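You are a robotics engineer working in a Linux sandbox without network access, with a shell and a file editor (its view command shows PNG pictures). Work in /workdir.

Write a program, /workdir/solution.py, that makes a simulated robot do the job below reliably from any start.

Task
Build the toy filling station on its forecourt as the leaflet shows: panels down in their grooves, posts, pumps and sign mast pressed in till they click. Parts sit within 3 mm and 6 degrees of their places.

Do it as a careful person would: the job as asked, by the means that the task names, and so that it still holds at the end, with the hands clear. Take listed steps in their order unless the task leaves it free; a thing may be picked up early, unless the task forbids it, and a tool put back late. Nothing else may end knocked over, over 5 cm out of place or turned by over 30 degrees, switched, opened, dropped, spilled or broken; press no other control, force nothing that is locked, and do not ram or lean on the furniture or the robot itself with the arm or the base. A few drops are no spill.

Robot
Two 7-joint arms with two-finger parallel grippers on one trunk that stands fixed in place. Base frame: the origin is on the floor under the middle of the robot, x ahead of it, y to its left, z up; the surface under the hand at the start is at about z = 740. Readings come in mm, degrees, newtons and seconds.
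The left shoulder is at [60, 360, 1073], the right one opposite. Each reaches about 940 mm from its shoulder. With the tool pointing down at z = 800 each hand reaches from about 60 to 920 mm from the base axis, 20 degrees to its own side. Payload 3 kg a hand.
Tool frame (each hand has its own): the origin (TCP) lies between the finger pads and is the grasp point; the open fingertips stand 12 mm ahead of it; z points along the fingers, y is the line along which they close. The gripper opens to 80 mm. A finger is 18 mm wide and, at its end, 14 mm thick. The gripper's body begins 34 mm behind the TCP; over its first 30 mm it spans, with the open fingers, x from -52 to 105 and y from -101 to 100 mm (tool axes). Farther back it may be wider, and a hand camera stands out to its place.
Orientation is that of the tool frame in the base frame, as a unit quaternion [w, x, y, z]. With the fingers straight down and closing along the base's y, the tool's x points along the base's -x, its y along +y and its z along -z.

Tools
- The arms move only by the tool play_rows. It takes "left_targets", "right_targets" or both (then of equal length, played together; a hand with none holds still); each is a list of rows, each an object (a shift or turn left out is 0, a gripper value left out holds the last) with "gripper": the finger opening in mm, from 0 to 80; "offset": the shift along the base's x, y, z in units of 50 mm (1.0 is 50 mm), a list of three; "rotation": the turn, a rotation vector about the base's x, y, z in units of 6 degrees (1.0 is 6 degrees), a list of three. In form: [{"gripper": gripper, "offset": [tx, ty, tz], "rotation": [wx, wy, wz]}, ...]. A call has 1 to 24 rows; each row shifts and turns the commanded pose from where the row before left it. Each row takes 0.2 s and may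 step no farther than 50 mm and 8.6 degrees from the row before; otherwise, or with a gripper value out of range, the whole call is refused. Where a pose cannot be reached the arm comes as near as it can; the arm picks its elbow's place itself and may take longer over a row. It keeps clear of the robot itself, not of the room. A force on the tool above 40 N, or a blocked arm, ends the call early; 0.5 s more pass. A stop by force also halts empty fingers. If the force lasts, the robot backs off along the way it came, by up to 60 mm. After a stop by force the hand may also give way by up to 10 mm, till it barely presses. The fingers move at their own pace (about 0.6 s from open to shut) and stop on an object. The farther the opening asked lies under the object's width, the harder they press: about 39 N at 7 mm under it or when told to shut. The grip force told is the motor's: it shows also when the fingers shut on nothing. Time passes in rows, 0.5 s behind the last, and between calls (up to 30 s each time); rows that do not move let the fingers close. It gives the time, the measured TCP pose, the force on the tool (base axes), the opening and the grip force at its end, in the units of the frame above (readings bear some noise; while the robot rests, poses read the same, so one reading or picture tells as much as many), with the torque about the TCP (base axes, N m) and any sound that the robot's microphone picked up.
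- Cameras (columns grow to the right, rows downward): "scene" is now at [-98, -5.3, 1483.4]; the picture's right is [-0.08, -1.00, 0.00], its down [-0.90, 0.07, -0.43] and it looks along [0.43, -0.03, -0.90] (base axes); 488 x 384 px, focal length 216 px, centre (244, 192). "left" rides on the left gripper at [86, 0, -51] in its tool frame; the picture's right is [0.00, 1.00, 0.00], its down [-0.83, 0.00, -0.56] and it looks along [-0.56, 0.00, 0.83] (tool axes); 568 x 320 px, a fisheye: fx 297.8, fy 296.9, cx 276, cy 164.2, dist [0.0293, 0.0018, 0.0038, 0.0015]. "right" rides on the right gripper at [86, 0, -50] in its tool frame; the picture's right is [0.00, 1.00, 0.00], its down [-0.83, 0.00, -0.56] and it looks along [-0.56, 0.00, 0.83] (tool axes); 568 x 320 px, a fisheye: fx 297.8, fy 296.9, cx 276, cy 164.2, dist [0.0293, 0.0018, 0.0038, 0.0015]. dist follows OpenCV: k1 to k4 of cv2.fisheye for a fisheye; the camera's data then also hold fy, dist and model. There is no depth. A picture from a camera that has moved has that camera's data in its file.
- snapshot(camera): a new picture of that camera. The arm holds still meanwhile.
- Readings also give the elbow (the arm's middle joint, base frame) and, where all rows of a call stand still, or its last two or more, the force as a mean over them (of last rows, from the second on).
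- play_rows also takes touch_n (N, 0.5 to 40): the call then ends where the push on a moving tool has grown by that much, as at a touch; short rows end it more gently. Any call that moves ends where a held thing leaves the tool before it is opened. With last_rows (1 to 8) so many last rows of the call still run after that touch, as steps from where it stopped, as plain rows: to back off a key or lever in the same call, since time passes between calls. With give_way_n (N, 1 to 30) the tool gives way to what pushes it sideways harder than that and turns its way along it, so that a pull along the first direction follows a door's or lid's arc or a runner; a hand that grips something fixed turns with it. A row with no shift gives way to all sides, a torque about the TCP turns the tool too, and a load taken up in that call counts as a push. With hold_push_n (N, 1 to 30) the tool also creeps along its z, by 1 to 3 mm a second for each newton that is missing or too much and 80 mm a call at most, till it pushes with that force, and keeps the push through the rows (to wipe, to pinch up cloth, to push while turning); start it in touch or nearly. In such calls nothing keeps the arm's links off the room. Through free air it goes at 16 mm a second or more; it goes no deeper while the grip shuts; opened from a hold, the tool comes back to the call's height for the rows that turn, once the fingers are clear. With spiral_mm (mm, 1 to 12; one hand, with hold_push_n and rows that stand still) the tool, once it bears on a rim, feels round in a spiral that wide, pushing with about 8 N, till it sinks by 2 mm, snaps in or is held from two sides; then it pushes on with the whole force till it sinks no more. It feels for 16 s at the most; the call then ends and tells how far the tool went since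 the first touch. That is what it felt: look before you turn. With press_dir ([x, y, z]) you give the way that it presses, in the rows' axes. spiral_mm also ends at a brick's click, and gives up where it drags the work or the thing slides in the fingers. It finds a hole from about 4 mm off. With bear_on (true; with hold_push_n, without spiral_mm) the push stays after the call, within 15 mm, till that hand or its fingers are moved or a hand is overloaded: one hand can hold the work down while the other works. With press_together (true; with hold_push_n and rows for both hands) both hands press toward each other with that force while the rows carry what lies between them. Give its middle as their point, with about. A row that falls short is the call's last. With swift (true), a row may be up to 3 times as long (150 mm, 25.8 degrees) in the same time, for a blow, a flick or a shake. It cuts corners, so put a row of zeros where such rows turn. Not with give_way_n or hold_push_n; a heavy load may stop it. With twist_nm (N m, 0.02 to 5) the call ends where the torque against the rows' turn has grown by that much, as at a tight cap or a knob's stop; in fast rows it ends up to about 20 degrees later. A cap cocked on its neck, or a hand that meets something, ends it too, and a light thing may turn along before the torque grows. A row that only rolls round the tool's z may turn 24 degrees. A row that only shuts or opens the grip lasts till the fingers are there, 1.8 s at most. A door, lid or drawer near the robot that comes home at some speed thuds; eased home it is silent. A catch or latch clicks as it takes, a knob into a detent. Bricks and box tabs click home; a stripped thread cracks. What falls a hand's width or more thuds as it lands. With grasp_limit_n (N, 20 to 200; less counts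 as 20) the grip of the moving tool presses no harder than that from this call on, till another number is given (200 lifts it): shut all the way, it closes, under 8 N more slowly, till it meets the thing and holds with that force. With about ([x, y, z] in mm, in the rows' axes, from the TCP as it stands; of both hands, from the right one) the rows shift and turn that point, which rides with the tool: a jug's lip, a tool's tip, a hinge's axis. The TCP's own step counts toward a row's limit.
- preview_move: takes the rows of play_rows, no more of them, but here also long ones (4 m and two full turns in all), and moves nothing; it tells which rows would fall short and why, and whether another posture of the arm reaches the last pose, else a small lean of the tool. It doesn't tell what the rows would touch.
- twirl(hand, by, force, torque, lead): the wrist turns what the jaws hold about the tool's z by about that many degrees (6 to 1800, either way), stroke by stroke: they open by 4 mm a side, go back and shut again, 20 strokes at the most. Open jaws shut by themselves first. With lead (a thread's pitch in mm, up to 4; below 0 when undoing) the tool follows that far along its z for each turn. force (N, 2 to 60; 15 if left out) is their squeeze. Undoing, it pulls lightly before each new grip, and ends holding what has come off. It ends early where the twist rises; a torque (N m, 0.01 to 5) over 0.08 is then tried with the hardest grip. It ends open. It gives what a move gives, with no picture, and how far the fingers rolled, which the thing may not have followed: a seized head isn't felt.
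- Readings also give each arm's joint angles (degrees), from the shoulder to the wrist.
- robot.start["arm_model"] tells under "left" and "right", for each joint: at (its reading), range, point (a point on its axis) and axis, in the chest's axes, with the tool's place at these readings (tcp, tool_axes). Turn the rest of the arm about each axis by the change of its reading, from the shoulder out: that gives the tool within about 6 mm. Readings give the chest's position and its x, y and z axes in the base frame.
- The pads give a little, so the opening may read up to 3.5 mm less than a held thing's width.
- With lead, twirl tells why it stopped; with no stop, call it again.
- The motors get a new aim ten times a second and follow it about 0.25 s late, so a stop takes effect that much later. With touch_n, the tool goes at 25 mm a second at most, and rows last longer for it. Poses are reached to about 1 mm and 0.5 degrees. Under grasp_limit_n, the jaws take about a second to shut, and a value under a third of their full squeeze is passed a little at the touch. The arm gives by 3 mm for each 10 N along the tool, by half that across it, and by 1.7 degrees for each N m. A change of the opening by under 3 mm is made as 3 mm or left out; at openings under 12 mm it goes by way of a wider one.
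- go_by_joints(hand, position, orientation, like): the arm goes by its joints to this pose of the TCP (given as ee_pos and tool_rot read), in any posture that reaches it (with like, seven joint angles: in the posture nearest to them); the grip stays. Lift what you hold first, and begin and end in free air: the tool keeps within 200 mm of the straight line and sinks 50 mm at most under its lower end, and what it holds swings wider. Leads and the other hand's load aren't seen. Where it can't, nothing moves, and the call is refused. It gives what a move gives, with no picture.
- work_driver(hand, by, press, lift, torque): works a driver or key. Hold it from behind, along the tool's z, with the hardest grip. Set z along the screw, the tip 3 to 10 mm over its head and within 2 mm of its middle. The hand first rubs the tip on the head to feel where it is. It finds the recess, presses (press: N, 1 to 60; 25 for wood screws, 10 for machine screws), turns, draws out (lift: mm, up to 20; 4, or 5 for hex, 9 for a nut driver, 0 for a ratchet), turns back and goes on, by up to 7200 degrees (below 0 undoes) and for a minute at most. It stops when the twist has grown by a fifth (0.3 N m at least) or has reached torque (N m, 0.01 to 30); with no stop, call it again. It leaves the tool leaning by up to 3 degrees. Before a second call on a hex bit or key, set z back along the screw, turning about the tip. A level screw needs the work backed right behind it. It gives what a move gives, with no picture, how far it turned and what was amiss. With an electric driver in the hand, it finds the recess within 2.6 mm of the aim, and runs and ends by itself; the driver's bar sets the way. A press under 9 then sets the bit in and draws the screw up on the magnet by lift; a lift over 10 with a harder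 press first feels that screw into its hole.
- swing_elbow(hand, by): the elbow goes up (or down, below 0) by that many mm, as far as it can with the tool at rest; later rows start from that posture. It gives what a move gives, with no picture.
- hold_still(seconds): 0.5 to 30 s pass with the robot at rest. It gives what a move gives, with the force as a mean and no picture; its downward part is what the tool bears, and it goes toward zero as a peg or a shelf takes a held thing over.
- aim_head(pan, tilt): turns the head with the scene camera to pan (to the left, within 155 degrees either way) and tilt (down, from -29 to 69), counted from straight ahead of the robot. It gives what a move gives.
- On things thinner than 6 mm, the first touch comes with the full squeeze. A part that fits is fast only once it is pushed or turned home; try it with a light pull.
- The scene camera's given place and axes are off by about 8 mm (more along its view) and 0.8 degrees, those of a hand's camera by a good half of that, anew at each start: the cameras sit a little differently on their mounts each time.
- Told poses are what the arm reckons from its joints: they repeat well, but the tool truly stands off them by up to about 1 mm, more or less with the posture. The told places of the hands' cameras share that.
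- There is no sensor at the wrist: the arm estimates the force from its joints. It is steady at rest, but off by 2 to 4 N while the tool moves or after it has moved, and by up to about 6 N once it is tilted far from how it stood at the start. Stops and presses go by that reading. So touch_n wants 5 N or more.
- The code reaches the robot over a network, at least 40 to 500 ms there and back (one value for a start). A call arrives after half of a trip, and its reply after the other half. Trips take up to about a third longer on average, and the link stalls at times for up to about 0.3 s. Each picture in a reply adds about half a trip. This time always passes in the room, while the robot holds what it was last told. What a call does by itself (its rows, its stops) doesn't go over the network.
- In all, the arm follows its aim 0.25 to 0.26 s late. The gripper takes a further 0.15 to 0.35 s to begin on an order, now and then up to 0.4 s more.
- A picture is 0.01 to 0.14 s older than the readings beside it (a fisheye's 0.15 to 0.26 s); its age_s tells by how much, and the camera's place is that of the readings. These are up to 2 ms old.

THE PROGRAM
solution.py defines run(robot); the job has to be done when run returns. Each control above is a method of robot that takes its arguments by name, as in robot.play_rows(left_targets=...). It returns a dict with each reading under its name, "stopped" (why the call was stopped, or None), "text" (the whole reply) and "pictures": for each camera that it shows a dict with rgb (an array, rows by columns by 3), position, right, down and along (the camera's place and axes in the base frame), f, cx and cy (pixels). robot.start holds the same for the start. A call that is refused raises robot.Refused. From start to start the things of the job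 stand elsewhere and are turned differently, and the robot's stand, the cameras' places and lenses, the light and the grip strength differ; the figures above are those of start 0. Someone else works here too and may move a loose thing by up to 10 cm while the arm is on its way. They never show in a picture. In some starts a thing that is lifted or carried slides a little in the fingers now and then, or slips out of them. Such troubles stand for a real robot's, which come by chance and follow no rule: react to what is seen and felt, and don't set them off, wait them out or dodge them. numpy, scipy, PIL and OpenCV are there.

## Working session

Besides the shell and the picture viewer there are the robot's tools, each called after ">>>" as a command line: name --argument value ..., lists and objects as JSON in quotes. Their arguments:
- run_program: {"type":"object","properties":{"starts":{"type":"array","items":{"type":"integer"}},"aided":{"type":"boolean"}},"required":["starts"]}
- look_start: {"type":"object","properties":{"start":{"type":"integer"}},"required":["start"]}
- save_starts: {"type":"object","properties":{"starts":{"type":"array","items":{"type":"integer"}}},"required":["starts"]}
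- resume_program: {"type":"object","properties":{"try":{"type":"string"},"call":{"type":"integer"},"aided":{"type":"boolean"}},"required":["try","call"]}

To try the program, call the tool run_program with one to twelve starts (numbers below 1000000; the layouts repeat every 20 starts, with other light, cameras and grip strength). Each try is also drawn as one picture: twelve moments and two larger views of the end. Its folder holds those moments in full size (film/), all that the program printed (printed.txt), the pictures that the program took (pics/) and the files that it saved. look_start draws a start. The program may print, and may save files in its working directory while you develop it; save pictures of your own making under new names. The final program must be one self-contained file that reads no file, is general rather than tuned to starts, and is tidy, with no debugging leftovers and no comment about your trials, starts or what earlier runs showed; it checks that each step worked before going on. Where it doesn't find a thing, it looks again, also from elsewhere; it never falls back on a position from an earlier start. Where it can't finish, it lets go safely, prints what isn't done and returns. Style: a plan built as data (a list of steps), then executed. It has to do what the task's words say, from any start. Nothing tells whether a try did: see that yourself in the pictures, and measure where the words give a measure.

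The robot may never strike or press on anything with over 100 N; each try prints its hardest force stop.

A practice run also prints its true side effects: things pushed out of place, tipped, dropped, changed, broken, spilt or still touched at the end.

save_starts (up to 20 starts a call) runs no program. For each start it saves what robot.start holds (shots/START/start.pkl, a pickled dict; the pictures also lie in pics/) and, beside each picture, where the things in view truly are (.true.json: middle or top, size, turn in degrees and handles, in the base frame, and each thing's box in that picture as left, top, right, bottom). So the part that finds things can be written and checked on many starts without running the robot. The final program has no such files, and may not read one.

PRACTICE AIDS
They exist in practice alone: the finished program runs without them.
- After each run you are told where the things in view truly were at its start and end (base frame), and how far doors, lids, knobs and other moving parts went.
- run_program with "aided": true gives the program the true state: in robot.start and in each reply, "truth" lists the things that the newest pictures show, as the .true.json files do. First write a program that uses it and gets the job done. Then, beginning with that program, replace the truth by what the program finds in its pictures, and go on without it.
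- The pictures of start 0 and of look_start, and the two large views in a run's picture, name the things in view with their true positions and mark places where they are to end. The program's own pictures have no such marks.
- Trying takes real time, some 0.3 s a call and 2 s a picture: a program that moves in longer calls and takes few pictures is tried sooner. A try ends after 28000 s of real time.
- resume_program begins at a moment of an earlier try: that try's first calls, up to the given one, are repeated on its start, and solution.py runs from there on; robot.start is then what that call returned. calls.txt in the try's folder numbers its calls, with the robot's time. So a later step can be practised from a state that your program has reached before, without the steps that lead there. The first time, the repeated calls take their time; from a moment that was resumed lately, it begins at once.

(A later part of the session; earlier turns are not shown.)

```bash
cd /workdir && wc -l src/*.py && diff -r src src_031 && echo same && cat src/g_site.py
```

```text
   73 src/a_geom.py
  218 src/b_shapes.py
  250 src/c_fit.py
  118 src/d_find.py
  120 src/e_parts.py
  242 src/f_arm.py
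  288 src/g_site.py
  224 src/h_route.py
  236 src/i_job.py
 1769 total
same
# ---------------------------------------------------------------- knowing where things are

class Site:
    """The kit on the table as far as it is known, and the means to learn more."""

    SURE, LIKELY = 0.62, 0.45
    SEARCH = [(290, 40), (290, -120), (30, -140), (-250, -10), (0, 50), (470, -40), (-250, -170), (-440, -20),
              (260, 190), (-200, 190), (170, -260), (-60, -280), (450, -220), (450, 160)]

    def __init__(self, robot, parts):
        self.robot, self.parts = robot, parts
        self.readings = readings = dict(robot.start, clicks=0)
        self.left, self.right = self.arms = [Arm(name, robot, readings) for name in ("left", "right")]
        self.court, self.holders, self.ground, self.backdrop = (
            Body(shape(), None) for shape in (forecourt_shape, holders_shape, ground_shape, backdrop_shape))
        self.ceiling, self.midline = 870.0, 0.0
        self.sides, self.failed = itertools.cycle((-35, -85, 15)), []

    def other(self, arm):
        return self.right if arm is self.left else self.left

    def holder(self, part):
        return next((arm for arm in self.arms if arm.part is part), None)

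    def resting(self, but=None):
        """The parts that are known to lie or stand somewhere."""
        return [p for p in self.parts if p.pose is not None and p is not but and not self.holder(p)]

    def things(self, but=None):
        return [self.court, self.holders, *self.resting(but)]

    def park(self, arm):
        parked = shift(430, self.midline + 400 * arm.side, self.ceiling + 160) @ DOWN
        if not arm.is_at(parked, 10.0, 5.0):
            arm.travel(parked, self.ceiling)

    def go(self, arm, target, opening=None):
        """Sends one arm to a pose, with the other out of its way."""
        self.park(self.other(arm))
        arm.travel(target, self.ceiling, opening)

    def peer(self, arm, spot, distance, yaw=0.0, tilt=30.0):
        """Takes a picture of a spot, from as near to the wished side as the arm reaches."""
        wished, stands, costs = arm.facing(spot, distance, yaw, tilt) @ arm.camera, [], []
        for more_yaw, more_tilt in itertools.product(range(-60, 61, 20), range(-50, 41, 10)):
            stands.append(arm.raised(arm.facing(spot, distance, yaw + more_yaw, tilt + more_tilt), self.ceiling))
            aside = np.degrees(norm((stands[-1] @ arm.camera - wished)[:3, 2]))
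            near = clearance(arm.bodies(stands[-1]), [self.backdrop], 10.0)
            costs.append(aside / 25 + abs(more_yaw) / 80 + (10 - near) / 5)
        self.go(arm, stands[np.argmin(arm.chain.solve(stands)[1] + costs)], None if arm.part else 80)
        return arm.look()

    def find_forecourt(self):
        """Finds the forecourt with the head's camera, then with a hand's."""
        for arm in self.arms:
            self.park(arm)
        for pan, tilt in ((0, 55), (20, 45), (-20, 45)):
            self.robot.aim_head(pan=pan, tilt=tilt)
            alike, at = rough_forecourt(View(self.robot.snapshot(camera="scene")["pictures"]["scene"]), 755.0)
            if alike < 0.25:
                continue
            self.backdrop.pose = at
            view = self.peer(self.left, at[:3, 3], 300)
            starts = [shift(x, y, 7) @ at for x, y in itertools.product(range(-48, 49, 12), repeat=2)]
            if best_fit([view], self.court, starts, (10, 10, 10, 1, 1, 3), (9, 5, 3)) > 0.5:
                return view
        raise Trouble("the forecourt was not found")

    def calibrate(self, arm):
        """Learns how a hand's camera sits on its mount, from pictures of the forecourt."""
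        views = []
        freedoms = [Freedom([self.court], (8, 8, 8, 0.3, 0.3, 2)), Freedom(views, (4, 4, 5, 0.6, 0.6, 0.6))]
        for distance, yaw, tilt in ((240, 0, 30), (220, 0, -10), (220, 50, 5), (200, -20, 15), (220, -75, 15)):
            views.append(self.peer(arm, self.court.middle, distance, yaw * arm.side, tilt))
            (share, _), = fit(views, [self.court], freedoms, (12, 7, 4, 2), self.things(self.court))
            arm.mount = twist(freedoms[1].shift)
        if share < 0.5:
            raise Trouble(f"the {arm.name} camera's pictures do not match the forecourt")
        arm.forecourt = self.court.pose

    def survey(self):
        self.find_forecourt()
        for arm in self.arms:
            self.settle_board()
            self.calibrate(arm)
        self.settle_board()
        self.search(self.parts)

    def settle_board(self):
        """Puts the board, and the parts in its holders, where the forecourt shows it to be."""
        level = shift(*self.court.pose[:3, 3]) @ turn("z", heading(self.court.pose))
        self.holders.pose = self.ground.pose = self.backdrop.pose = level
        self.ceiling, self.midline = level[2, 3] + 115, level[1, 3]
        self.right.chain.elbow_room = (self.midline - ELBOW_ROOM, np.inf)
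        self.left.chain.elbow_room = (-np.inf, np.inf)
        for part in self.parts:
            if part.holder is not None:
                part.pose = level @ part.holder

    def refit_forecourt(self, arm, view):
        """Fits the forecourt, with what is built on it, to one picture."""
        built = [p for p in self.parts if p.placed]
        for body in (*built, self.court):
            body.pose = arm.forecourt @ inv(self.court.pose) @ body.pose
        freedom = Freedom([self.court, *built], (1.5, 1.5, 0.7, 0.15, 0.15, 0.5), self.court.pose)
        others = [b for b in self.things() if b not in freedom.things] + [a.part for a in self.arms if a.part]
        return fit([view], freedom.things, [freedom], (6, 3, 2), others)[0][0]

    def look_twice(self, arm):
        """Pictures from both hands, each fitted to the forecourt, in the working arm's reckoning."""
        watcher = self.other(arm)
        arm.play([{}])
        own, other = arm.look(), watcher.look()
        other.screens += arm.bodies(own.tool)[:2]
        self.refit_forecourt(watcher, other)
        seen = self.court.pose
        self.refit_forecourt(arm, own)
        other.pose = self.court.pose @ inv(seen) @ other.pose
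        return [own, other]

    def which_way_up(self, part, views, share):
        """Turns a fitted part's pose over if the views clearly show it that way up. Gives the agreement."""
        fitted = part.pose
        over = best_fit(views, part, [fitted @ part.flip], np.full(6, 2), (7, 4, 3, 2), self.things(part))
        if over > max(share + 0.1, 0.5):
            return over
        part.pose = fitted
        return share

    def refit_held(self, arm, views, loose=0.7):
        """Fits a held part, which can have slid only along the pads. Tells whether it lay as was thought."""
        part, others, tool = arm.part, self.things(), arm.tool
        thought = tool @ inv(arm.grip.pose)
        lengthwise = inv(arm.grip.pose)[:3, 2]
        turned = [(0, 0, angle) for angle in (-8, -4, 4, 8)]
        slid = [(*way * lengthwise[::2], angle) for way in (-21, -14, -7, 7, 14, 21) for angle in (-4, 0, 4)]
        skewed = itertools.product((-12, -6, 0, 6, 12), (-2, 6, 14, 22), (-24, -12, 0, 12, 24))
        share, best = -1.0, thought
        for slides, enough, sigma in (([(0, 0, 0)], 1.0, 2), (turned, 0.85, 2), (slid, 0.85, 2), (skewed, 0.55, 6)):
            starts = [tool @ shift(x, 0, z) @ turn("y", angle) @ inv(tool) @ thought for x, z, angle in slides]
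            starts = [at for at in starts if share < enough and arm.has_room(at)]
            if starts:
                freedom = (sigma, loose, sigma, 0.3, sigma, 0.3)
                found = best_fit(views, part, starts, freedom, (7, 4, 3, 2), others, tool)
                share, best = (found, part.pose) if found > share + 0.04 else (share, best)
        part.pose = best
        if self.which_way_up(part, views, share) < 0.35:
            part.pose = thought
            raise Trouble("it can't be made out in the fingers")
        arm.grip = Grip(inv(part.pose) @ tool, arm.grip.width)
        return part.is_near(part.pose, thought, 4, 4)

    def homes(self, part):
        """The poses at which a part can stand: in its place and in its holder."""
        return [self.court.pose @ at for at in (part.place, part.holder) if at is not None]

    def is_home(self, part):
        return any(part.is_near(part.pose, home, 12, 20) for home in self.homes(part))

    def refit_lying(self, part, views, starts):
        """Fits a part that lies or stands somewhere. Two views also show whether it is propped up."""
        others, tries = self.things(part), [(0.0, starts[0])]
        for part.pose in starts:
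            at_home = self.is_home(part)
            level, free = (4, 4, 0.5, 0.7, 0.7, 0.7 if at_home else 6), (4, 4, 4, 8, 8, 4)
            for sigma, doubt in ((level, 0.0), (free, 0.04))[:len(views)]:
                share = best_fit(views, part, [part.pose], sigma, (7, 4, 3, 2), others, shift(*part.middle))
                if at_home or abs(clearance([part], [*others, self.ground])) < 3.5:
                    tries.append((share - doubt, part.pose))
        share, part.pose = max(tries, key=lambda t: t[0])
        if not self.is_home(part):
            share = self.which_way_up(part, views, share)
        part.pose = shift(z=max(-clearance([part], [self.ground]), 0)) @ part.pose
        return share

    def note_place(self, part):
        """Counts a part as placed if it was seen to sit in its place."""
        place = self.court.pose @ part.place
        part.placed = part.is_near(part.pose, place, 3, 4)
        if part.placed:
            part.pose = place

    def check_seat(self, part, views):
        """Looks for a part in its place."""
        place = self.court.pose @ part.place
        share = best_fit(views, part, [place], (2, 2, 3, 2, 2, 2), (8, 5, 3, 2), self.things(part))
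        if self.which_way_up(part, views, share) > self.LIKELY:
            self.note_place(part)
        else:
            part.pose = place
            part.lose()

    def notice(self, view, placed=False):
        """Checks the parts that wait their turn, or else the placed ones, against a picture."""
        for part in self.resting():
            if part.placed == placed and view.shows(part, self.things(part)):
                before = part.pose
                share = self.refit_lying(part, [view], [before])
                if share < 0.65:
                    nearby = [shift(x, y) @ before for x, y in rectangle(0, 0, 5, 5)]
                    share = self.refit_lying(part, [view], [part.pose, *nearby])
                astray = placed and not part.is_near(part.pose, before, 4, 6)
                if share < 0.5 or placed:
                    part.pose = before
                if share < 0.35 or astray:
                    part.lose()

    def inspect(self, part, spot, radius, guess):
        """Looks round a spot from two sides, to learn where and how a part lies. Gives the agreement."""
        arm, place = self.arm_for(spot), self.court.pose @ part.place
        views = [self.peer(arm, spot, 190 + radius / 2, yaw * arm.side, tilt)
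                 for yaw, tilt in ((20, 30), (next(self.sides), 0))]
        finders = [Finder(view, part, self.resting(part), self.ground) for view in views]
        starts = [guess, *(at for at in self.homes(part) if norm((at[:3, 3] - spot)[:2]) < radius)]
        for attitudes in (part.rests, part.attitudes):
            found = []
            for one, two in (finders, finders[::-1]):
                seen = one.sightings([near for near in one.spots() if norm((near - spot)[:2]) < radius], attitudes)
                found += [two.confirm(*sighting, one.view.pose[:3, 3]) for sighting in likeliest(part, seen, 25)]
            share = self.refit_lying(part, views, [*starts, *(at for _, at in likeliest(part, found, 6))])
            starts = [part.pose]
            if share > self.SURE or part.last is None:
                break
        if share > self.LIKELY and part.is_near(part.pose, place, 10, 10):
            self.refit_forecourt(arm, views[0])
            self.note_place(part)
        return share

    def arm_for(self, spot):
        """The arm that looks at a spot: the one on its side, unless only the other is free."""
        side = (spot[1] - self.midline - 40) / 100
        return max(self.arms, key=lambda arm: arm.side * side - bool(arm.part))

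    def follow_up(self, part, guess, radius, doubts):
        """Inspects a guess at a part's pose, and tells whether that settled it. If not, it joins the doubts."""
        spot = np.r_[apply(guess, part.shape.middle)[:2], self.ground.pose[2, 3] + 10]
        if len(doubts) < 6 and all(norm(spot - earlier) > 30 or radius < wide for _, _, earlier, wide in doubts):
            with contextlib.suppress(Trouble):
                share = self.inspect(part, spot, radius, guess)
                if share > self.SURE or part.placed:
                    return True
                doubts.append((share, part.pose, spot, radius))
                if radius > 45 and share > 0.2:
                    return self.follow_up(part, part.pose, 45, doubts)
        part.pose = None
        return False

    def seek(self, part, view, doubts):
        """Looks for a part all over a picture, and more closely at what may be it."""
        finder = Finder(view, part, self.resting(part), self.ground)
        starts = likeliest(part, finder.sightings(finder.spots(), part.rests), 6)
        guesses = [(self.refit_lying(part, [view], [at]), part.pose) for _, at in starts]
        for share, part.pose in sorted(guesses, key=lambda guess: -guess[0])[:2]:
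            if share > self.SURE and part.last is None and view.shows(part, []):
                return
            if share > self.LIKELY and self.follow_up(part, part.pose, 45, doubts):
                return
        part.pose = None

    def search(self, wanted):
        """Looks over the table till the wanted parts are found, first where they were lost."""
        doubts = {part: [] for part in wanted if part.pose is None}
        spots = [apply(self.ground.pose, (x, y, -SLAB)) for x, y in self.SEARCH]
        for part in doubts:
            if part.last is not None and not self.follow_up(part, part.last, 130, doubts[part]):
                spots.sort(key=lambda spot: norm(spot - part.last[:3, 3]))
        for spot in spots:
            missing = [part for part in doubts if part.pose is None]
            with contextlib.suppress(Trouble):
                if missing:
                    view = self.peer(self.arm_for(spot), spot, 290)
                    self.notice(view)
                    for part in missing:
                        self.seek(part, view, doubts[part])
        for part in doubts:
            likely = [doubt for doubt in doubts[part] if doubt[0] > self.LIKELY]
            if part.pose is None and likely:
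                part.pose = max(likely, key=lambda doubt: doubt[0])[1]
            part.last = None

    def review(self):
        """Looks the finished station over from both sides."""
        for arm in self.arms:
            view = self.peer(arm, self.court.middle, 280, -25 * arm.side)
            self.refit_forecourt(arm, view)
            self.notice(view, placed=True)
```

```bash
cd /workdir && cat src/i_job.py
```

```text
# ---------------------------------------------------------------- doing the steps

# How a part is set off from its place, sideways and turned, at each attempt to make it enter.
NUDGES = [shift(y=aside) @ turn("z", yaw) for aside, yaw in (
    (0, 0), (0, 0), (0, -0.8), (0, 0.8), (0.6, 0), (-0.6, 0), (0.5, -0.8), (-0.5, 0.8), (-0.5, -0.8), (0.5, 0.8))]


def take(site, part, hold):
    """Picks the part up, unless a close look shows that it lies otherwise than was thought."""
    arm = hold.arm
    site.go(arm, hold.tool @ shift(z=-HOVER), hold.opening)
    site.notice(arm.look())
    if part.pose is None or not part.is_near(part.pose, hold.at, 5, 5):
        return
    fresh = Hold(arm, hold.grip, part.pose)
    if crowding(site, part, fresh) == np.inf:
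        return
    arm.follow([fresh.tool @ shift(z=-25)], pace=8.0, opening=fresh.opening)
    if arm.follow([fresh.tool], pace=5.0, touch_n=12) or not arm.shut_on(part, hold.grip):
        arm.open(fresh.opening)
        arm.follow([fresh.tool @ shift(z=-HOVER)], pace=10.0)
        raise Trouble("the fingers did not get hold of it")
    arm.grip = Grip(centred(inv(fresh.at) @ arm.tool, hold.grip.pose), hold.grip.width)
    arm.push((0, 0, 20), pace=5.0)
    arm.push((0, 0, 30), pace=15.0)
    arm.push(inward(site, arm), pace=20.0)


def centred(grip, planned):
    """A grip as it is once the pads have squared the part between them."""
    off = inv(planned) @ grip
    return planned @ shift(off[0, 3], 0, off[2, 3]) @ turn("y", rotvec(off)[1])


def let_go(arm, opening):
    """Opens the fingers and draws them off the part."""
    arm.open(opening)
    arm.push(-20 * arm.tool[:3, 2], pace=5.0)
    arm.push((20 - HOVER) * arm.tool[:3, 2], pace=12.0)


def lay_aside(site, part, first, last):
    """Lays the part down where a hand can take it afresh."""
    if not site.holder(part):
        take(site, part, first)
    if site.holder(part):
        arm = last.arm
        site.go(arm, shift(z=35) @ last.tool)
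        arm.push((0, 0, -40), touch_n=7)
        let_go(arm, last.opening)
        part.lose()


def set_down(site, arm):
    """Sets the held part down on the freest spot, by touch alone."""
    part = arm.part
    tools = [arm.raised(site.ground.pose @ shift(*spot) @ turn("z", 90) @ DOWN, site.ceiling) for spot in CLEARINGS]
    room = np.array([clearance(arm.bodies(shift(z=-125) @ tool), site.things()) for tool in tools])
    site.go(arm, tools[np.argmin(arm.chain.solve(tools)[1] - room / 4)])
    arm.push((0, 0, -170), pace=5.0, touch_n=7)
    let_go(arm, arm.grip.opening)
    part.lose()


def drag(site, part, hold, way):
    """Draws a part along the ground with the shut fingertips on it."""
    arm = hold.arm
    site.go(arm, shift(z=HOVER) @ hold.tool, 0)
    arm.follow([shift(z=5) @ hold.tool], pace=12.0)
    arm.push((0, 0, -25), pace=1.5, touch_n=5)
    arm.push((0, 0, -1.5), way, pace=1.6)
    arm.push((0, 0, HOVER), pace=12.0)
    part.pose = shift(*way) @ part.pose
    part.lose()


def pass_on(site, part, giver, taker, at):
    """Passes the held part to the other hand, unless a look shows that it has slid."""
    old, new = giver.arm, taker.arm
    site.go(old, at @ old.grip.pose)
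    new.travel(at @ taker.grip.pose @ shift(z=-170), site.ceiling, taker.grip.opening)
    new.follow([part.pose @ taker.grip.pose @ shift(z=-45)], pace=20.0, rest=2)
    try:
        old.play([{}])
        view = new.look()
        view.screens += old.bodies(old.tool)[:2]
        if not site.refit_held(old, [view], loose=2.0):
            return
        seen = part.pose
        if new.follow([seen @ taker.grip.pose], pace=5.0, touch_n=10) or not new.shut_on(part, taker.grip):
            new.open(taker.grip.opening)
            raise Trouble("the other hand did not get hold of it")
        new.grip = Grip(centred(inv(seen) @ new.tool, taker.grip.pose), taker.grip.width)
        old.open(old.grip.opening)
    finally:
        empty = old if new.part else new
        empty.push(-30 * empty.tool[:3, 2], pace=10.0)
        empty.push(-100 * empty.tool[:3, 2], pace=25.0)
    new.play([{}])


def put(site, part, hold):
    """Brings the held part into its place while the other hand watches, and presses it home."""
    arm, place = hold.arm, inv(site.court.pose) @ hold.at

    def height():
        return (inv(site.court.pose @ place) @ part.pose)[2, 3]

    site.go(arm, hold.at @ shift(z=part.lead + 25) @ arm.grip.pose)
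    site.other(arm).travel(vantage(site, arm, part.lead + 25), site.ceiling, 80)
    for attempt, nudge in enumerate(NUDGES):
        if not site.refit_held(arm, site.look_twice(arm)):
            return
        clicks, aim = site.readings["clicks"], site.court.pose @ place @ nudge
        if not arm.follow([aim @ shift(z=part.lead + 3) @ arm.grip.pose], pace=4.0, touch_n=10):
            arm.home_in((0, 0, part.nose), apply(aim, (0, 0, part.nose)))
            arm.push((0, 0, part.lead - 5 - height()), touch_n=20)
            if height() > part.lead - 3 and part.clicks and attempt >= 1:
                arm.play([{}], hold_push_n=8, spiral_mm=2, press_dir=[0, 0, -1])
            if height() < part.lead - 3:
                arm.push((0, 0, 1.5 - height()), pace=4.0, touch_n=12)
        if site.readings["clicks"] > clicks:
            break
        if height() < 4:
            arm.press(32.0 if part.clicks else 6.0)
            break
        arm.push((0, 0, max(part.lead + 10 - height(), 10)), pace=4.0)
    else:
        raise Trouble("it would not go into its place")
    let_go(arm, hold.opening)
    part.pose = site.court.pose @ place
    site.check_seat(part, site.look_twice(arm))
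    if not part.placed:
        raise Trouble("it does not sit in its place")


def secure(site, near):
    """Presses posts, mast and pumps home again with the fingertips, if one was heard to pop out."""
    standing = [part for part in site.parts if part.placed and part.clicks]
    for part in sorted(standing, key=lambda part: norm(part.middle - near)):
        if site.readings["clicks"] >= len(standing):
            break
        tips = [Grip(shift(z=part.top + 14) @ turn("z", yaw) @ DOWN, 0.0) for yaw in range(0, 360, 30)]
        ways = [hold for arm in site.arms for hold in holds(arm, tips, [part.pose])
                if crowding(site, part, hold) < np.inf]
        if ways:
            hold = min(ways, key=lambda hold: hold.cost + hold.crowding)
            site.go(hold.arm, shift(z=10) @ hold.tool, 0)
            hold.arm.push((0, 0, -11))
            hold.arm.press(28.0)
            hold.arm.push((0, 0, 40), pace=15.0)
    if site.readings["clicks"] < len(standing):
        print("a click is missing, though the parts within reach were pressed again")
    site.readings["clicks"] = len(standing)


def advance(site, part, afresh):
    """Takes the part one stage further: into a hand, into the other hand, into its place or into the open."""
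    held, way = site.holder(part), None
    try:
        if not afresh and (way := route(site, part)):
            if not held:
                take(site, part, way[0])
            elif way[2] is not None:
                pass_on(site, part, *way)
            else:
                put(site, part, way[1])
        elif way := detour(site, part):
            lay_aside(site, part, *way)
        elif held:
            set_down(site, held)
        elif way := dragging(site, part):
            drag(site, part, *way)
        elif (other := in_the_way(site, part)) and (way := detour(site, other)):
            lay_aside(site, other, *way)
        else:
            raise Trouble("no way was found to move it")
    except Trouble:
        site.failed += [hold for hold in way or () if isinstance(hold, Hold)]
        raise


def do_step(site, part):
    """Gets one part into its place, taking up the work again after a mishap. Tells whether it is there."""
    setbacks = 0
    for _ in range(30):
        try:
            if not site.holder(part):
                site.search([p for p in site.parts if p is part or p.last is not None])
            if part.placed:
                secure(site, part.middle)
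                return True
            if part.pose is None or setbacks > 6:
                break
            moving = next((arm.part for arm in site.arms if arm.part), part)
            advance(site, moving, afresh=setbacks in (3, 5) or moving is not part)
            setbacks = 0
        except Trouble as trouble:
            print(f"{part.name}: {trouble}")
            setbacks += 1
            if part in site.resting() and not part.placed:
                part.lose()
    return False


def clear_away(site):
    """Lays down what a hand still holds and takes both hands clear."""
    come_what_may = contextlib.suppress(Trouble, site.robot.Refused)
    for arm in site.arms:
        with come_what_may:
            if arm.part:
                advance(site, arm.part, afresh=True)
        with come_what_may:
            if arm.part:
                set_down(site, arm)
    for arm in site.arms:
        with come_what_may:
            site.park(arm)


def run(robot):
    plan = leaflet()
    site = Site(robot, plan)
    try:
        site.survey()
        for _ in range(3):
            if not all(do_step(site, part) for part in plan):
                break
            site.review()
            if all(part.placed for part in plan):
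                break
    except (Trouble, robot.Refused) as trouble:
        print(trouble)
    clear_away(site)
    undone = [part.name for part in plan if not part.placed]
    print("Not done: " + ", ".join(undone) if undone else "The filling station is built.")
```

```bash
cd /workdir && cat src/h_route.py
```

```text
# ---------------------------------------------------------------- choosing grips

HOVER = 55.0
CLEARINGS = [(x, y) for x in (210, 260, 310, 360) for y in (-45, 0, 45)] + [(x, -138) for x in (-60, 0, 60)] \
    + [(-260, 40), (-340, 70), (-260, -45)]


class Hold:
    """An arm's grip on a part at some pose, with the cost of the posture and the grip."""

    def __init__(self, arm, grip, at, cost=0.0):
        self.arm, self.grip, self.at, self.cost = arm, grip, at, cost
        self.tool = at @ grip.pose
        self.crowding, self.opening = None, grip.opening


def holds(arm, grips, poses, failed=()):
    """The grips that the arm can reach from above, on a part at any of the poses."""
    found = [Hold(arm, g, at) for at in poses for g in grips if lean(at @ g.pose) < 42]
    if found:
        postures, before = arm.chain.solve([shift(z=20) @ h.tool @ shift(z=-HOVER) for h in found])
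        for hold, cost in zip(found, (before + arm.chain.settle(np.array([h.tool for h in found]), postures)[1]) / 2):
            across = max(50 - arm.side * hold.tool[1, 3], 0)
            intruding = max(arm.side * (arm.forecourt - hold.tool)[1, 3] - 240, 0)
            hold.cost = cost + hold.grip.cost + norm((lean(hold.tool) / 20, across / 170, intruding / 15)) ** 2
    found = [hold for hold in found if hold.cost < 12]
    for hold, old in itertools.product(found, failed):
        distance, angle = apart(old.tool, hold.tool)
        hold.cost += (distance < 15) * (1 + (old.arm is arm and angle < 25))
    return found


def crowding(site, part, hold):
    """The cost of how near the hand comes to things, on its way to the hold and away; inf if it hits."""
    if hold.crowding is not None:
        return hold.crowding
    hold.crowding, things = np.inf, site.things(part)
    itself = Body(part.shape, hold.at)
    near = [hold.tool @ shift(z=-back) for back in (0.5, 15, 35, HOVER)]
    stations = near + [shift(z=up) @ hold.tool for up in (12, 30)]
    for some in (stations[:1], stations):
        hands = [Body(HAND, tool) for tool in some]
        hand = min(clearance(hands, [*things, site.ground], 12.0), clearance(hands[:1], [itself], 12.0) + 3)
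        if hand < 3:
            return np.inf
    fingers = []
    for spare, cost in ((14, 0.0), (7, 0.5)):
        opening = min(max(hold.grip.width + spare, 13), 80)
        wide = [Body(fingers_shape(round(opening)), tool) for tool in stations]
        shut = [Body(fingers_shape(round(hold.grip.width)), near[0])]
        least = min(clearance(wide + shut, things, 5.0), clearance(wide[:len(near)], [itself], 5.0) + 2)
        above = clearance(wide[:1], [site.ground], 2.7)
        if min(least, above) > 0.7:
            fingers.append((cost + 0.4 * (5 - min(least, 5)) + 0.7 * (2.7 - above), opening))
    if fingers:
        cost, hold.opening = min(fingers)
        cost += 0.2 * (12 - hand) + 0.1 * (10 - clearance(hands, [site.backdrop], 10.0))
        eye = (shift(z=20) @ hold.tool @ hold.arm.camera)[:3, 3]
        seen = in_sight(apply(shift(z=PEG + 1) @ hold.at, part.shape.point[::4]), eye, things).mean()
        hold.crowding = cost + 6 * max(0.6 - seen, 0)
    return hold.crowding


def meeting(site, part, giver, taker):
    """The cost of passing the part from one hold to the other, and its pose for that."""
    pointing = {hold.arm: hold.grip.pose[:3, 2] for hold in (giver, taker)}
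    if not -0.9 < pointing[site.left] @ pointing[site.right] < 0.6:
        return np.inf, None
    least = 15.0
    for one, two in ((giver, taker), (taker, giver)):
        fixed = [Body(HAND, one.grip.pose), Body(fingers_shape(round(one.grip.width)), one.grip.pose)]
        for back in (0, 25):
            tool = two.grip.pose @ shift(z=-back)
            moving = [Body(HAND, tool), Body(fingers_shape(round(two.grip.opening)), tool)]
            least = clearance(fixed, moving, least)
            if least < 4:
                return np.inf, None
    up, left = -unit(pointing[site.left] + pointing[site.right]), unit(pointing[site.right] - pointing[site.left])
    upright = inv(pose(part.shape.middle, np.column_stack([np.cross(left, up), left, up])))
    poses, costs = [], []
    for (x, cost), swing, tilt in itertools.product(((170, 0.0), (60, 0.3)), (0, -30, 30), (0, -25, -45)):
        at = turn("z", swing) @ turn("y", tilt) @ upright
        at = shift(*apply(site.ground.pose, (x, -20, 0))[:2]) @ at
        lowest = min(Body(HAND, at @ hold.grip.pose).corners[:, 2].min() for hold in (giver, taker))
        poses.append(shift(z=site.ceiling - min(lowest, -part.shape.radius)) @ at)
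        costs.append(cost)
    for hold in (giver, taker):
        costs = costs + hold.arm.chain.solve([at @ hold.grip.pose for at in poses])[1]
    return 3 + costs.min() + 0.15 * (15 - least), poses[costs.argmin()]


def ways_to_take(site, part, grips):
    """The holds on a part where it lies, or the one that a hand has on it."""
    holder = site.holder(part)
    if not holder:
        return [hold for arm in site.arms for hold in holds(arm, grips, [part.pose], site.failed)]
    hold = Hold(holder, holder.grip, part.pose)
    hold.crowding = 0.0
    return [hold]


def route(site, part):
    """The best way to get a part to its place, if there is one: the hold that takes it, the one
    that puts it down, and its pose for a hand-over between them, or None where one hand does both."""
    goals = [site.court.pose @ part.place @ twin for twin in part.twins]
    holder, takes = site.holder(part), ways_to_take(site, part, part.grips)
    puts = [hold for arm in site.arms
            for hold in holds(arm, [arm.grip] if arm is holder else part.grips, goals, site.failed)]
    pairs = [(take.cost + put.cost + 3, take, put) for take in takes for put in puts if take.arm is not put.arm]
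    pairs += [(take.cost + put.cost + apart(take.tool, put.tool)[1] / 200, take, put)
              for take in takes for put in puts if take.arm is put.arm and take.grip is put.grip]
    least, best, meetings = np.inf, None, 0
    for cost, take, put in sorted(pairs, key=lambda pair: pair[0]):
        if cost >= least or (best and meetings > 60):
            break
        for hold in (take, put):
            cost += crowding(site, part, hold) if cost < least else 0
        at = None
        if cost < least and take.arm is not put.arm:
            extra, at = meeting(site, part, take, put)
            cost, meetings = cost + extra - 3, meetings + (at is not None)
        if cost < least:
            least, best = cost, (take, put, at)
    return best


def tightness(site, part, at):
    """The cost of how little room there is round a part at this pose, for the fingers and for the hand."""
    there, things = Body(part.shape, at), site.things(part)
    corners = np.vstack([thing.corners for thing in things])
    tall = corners[corners[:, 2] > there.middle[2] + 35]
    beside = clearance([Body(part.shape, shift(z=4) @ at)], things, 25.0)
    return (25 - beside) / 6 + (120 - norm((tall - there.middle)[:, :2], axis=1).min(initial=120)) / 15


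def free_holds(site, part, candidates):
    """The holds that hit nothing, easiest first."""
    return (hold for hold in sorted(candidates, key=lambda hold: hold.cost) if crowding(site, part, hold) < np.inf)


def detour(site, part):
    """A way to a spot with room all round, if there is one: the hold that takes the part and the one that lays it."""
    takes = itertools.islice(free_holds(site, part, ways_to_take(site, part, part.grips + part.pinches)), 6)
    take = min(takes, key=lambda hold: hold.cost + hold.crowding, default=None)
    if not take:
        return None
    attitudes = [rest @ twin for rest in part.rests for twin in part.twins if lean(rest @ twin @ take.grip.pose) < 42]
    attitude = attitudes[0] if attitudes else pose(axes=(DOWN @ inv(take.grip.pose))[:3, :3])
    spots = [apply(site.ground.pose, (*spot, 0)) for spot in CLEARINGS]
    poses = [lay(part.shape, turn("z", yaw) @ attitude, spot, site.ground)
             for spot in spots if norm((spot - part.middle)[:2]) > 30 for yaw in range(0, 360, 30)]
    lays = [hold for hold in holds(take.arm, [take.grip], poses)
            if clearance([Body(part.shape, shift(z=7) @ hold.at)], site.things(part), 7.0) > 6]
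    for hold in lays:
        hold.cost += tightness(site, part, hold.at) + norm((hold.tool - take.tool)[:3, 3]) / 200
    for hold in itertools.islice(free_holds(site, part, lays), 12):
        if any(free_holds(site, part, [h for arm in site.arms for h in holds(arm, part.grips, [hold.at])])):
            return take, hold
    return None


def dragging(site, part):
    """A way to draw a part into the open, if there is one: the hold of the shut fingertips on it, and the shift."""
    things, ways, tips = site.things(part), [], []
    snug, now = min(clearance([part], things), 0.5) - 0.7, tightness(site, part, part.pose)
    for yaw in range(0, 360, 15):
        for way in np.outer(range(10, 170, 10), turn("z", yaw)[:3, 0]):
            there = Body(part.shape, shift(*way) @ part.pose)
            if clearance([there], things, 1.0) < snug or not on_board(there.middle, site.ground):
                break
            ways.append((tightness(site, part, there.pose) + norm(way) / 150, way))
    top, pieces = part.corners[:, 2].max(), [apply(part.pose, piece) for piece in part.shape.pieces]
    spots = sorted((p.mean(0) for p in pieces if p[:, 2].max() > top - 2.5), key=lambda p: norm(p - part.middle))
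    for spot, yaw, (axis, angle) in itertools.product(
            spots[:2], range(0, 360, 20), (("x", 0), ("x", -20), ("x", 20), ("y", -25), ("y", 25))):
        tip = shift(*spot[:2], top + 1 + abs(angle) / 4) @ turn("z", yaw) @ turn(axis, angle) @ DOWN
        tips.append(Grip(inv(part.pose) @ tip @ shift(z=-12), 0.0))
    tips = list(itertools.islice(free_holds(site, part, ways_to_take(site, part, tips)), 25))
    for (cost, way), hold in itertools.product(sorted(ways, key=lambda way: way[0])[:40], tips):
        tools = [shift(*way * share) @ hold.tool for share in np.linspace(1, 0, 8)]
        hands = [Body(shape, tool) for tool in tools for shape in (HAND, fingers_shape(0))]
        if cost < now - 0.5 and all(clearance([body], things, 4.0) > 3 for body in hands):
            return hold, way
    return None


def in_the_way(site, part):
    """The nearest part that waits its turn and is tall enough to keep a hand off this one, if there is one."""
    near = {p: norm(p.middle - part.middle) for p in site.resting(part) if not p.placed}
    tall = [p for p in near if near[p] < 140 and p.corners[:, 2].max() > part.middle[2] + 35]
    return min(tall, key=near.get, default=None)


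def inward(site, arm):
    """The free shift that brings a held part from the table's front edge further in."""
    room = max(-60 - apply(inv(site.ground.pose), arm.part.middle)[1], 0)
    free = np.zeros(3)
    for way in np.outer(np.arange(20, room, 20), site.ground.pose[:3, 1]):
        if clearance(arm.bodies(shift(*way) @ arm.tool), site.things(), 15.0) < 12:
            break
        free = way
    return free


def vantage(site, arm, travel):
    """A pose from which the other hand's camera shows the held part from the side, all the way down."""
    watcher, part, things = site.other(arm), arm.part, site.things()
    work = [body for z in (-travel, 0, HOVER - travel) for body in arm.bodies(shift(z=z) @ arm.tool)]
    points, spot = apply(part.pose, part.shape.point[::3]), part.middle - (0, 0, 25)
    stands = [watcher.facing(spot, distance, -watcher.side * yaw, tilt)
              for distance in (240, 270, 300, 330) for yaw in range(30, 136, 15) for tilt in (-12, -26)]
    costs = watcher.chain.solve(stands)[1]
    for i, tool in enumerate(stands):
        eye = (tool @ watcher.camera)[:3, 3]
        seen = in_sight(points, eye, things + arm.bodies(arm.tool)[:2]).mean()
        costs[i] += 8 * (1 - seen) + 4 * (1 - abs(unit(eye - spot) @ arm.tool[:3, 1])) + norm(eye - spot) / 50
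    for i in np.argsort(costs)[:np.isfinite(costs).sum()]:
        hand, nearer = watcher.bodies(stands[i]), stands[i] @ shift(z=8)
        if clearance(hand, [*things, site.backdrop]) > 15 and clearance(hand, work, 40.0) > 35 \
                and watcher.would_reach([nearer, shift(z=travel) @ nearer, shift(z=travel - HOVER) @ nearer]):
            return stands[i]
    raise Trouble("the other hand finds no place to watch from")
```

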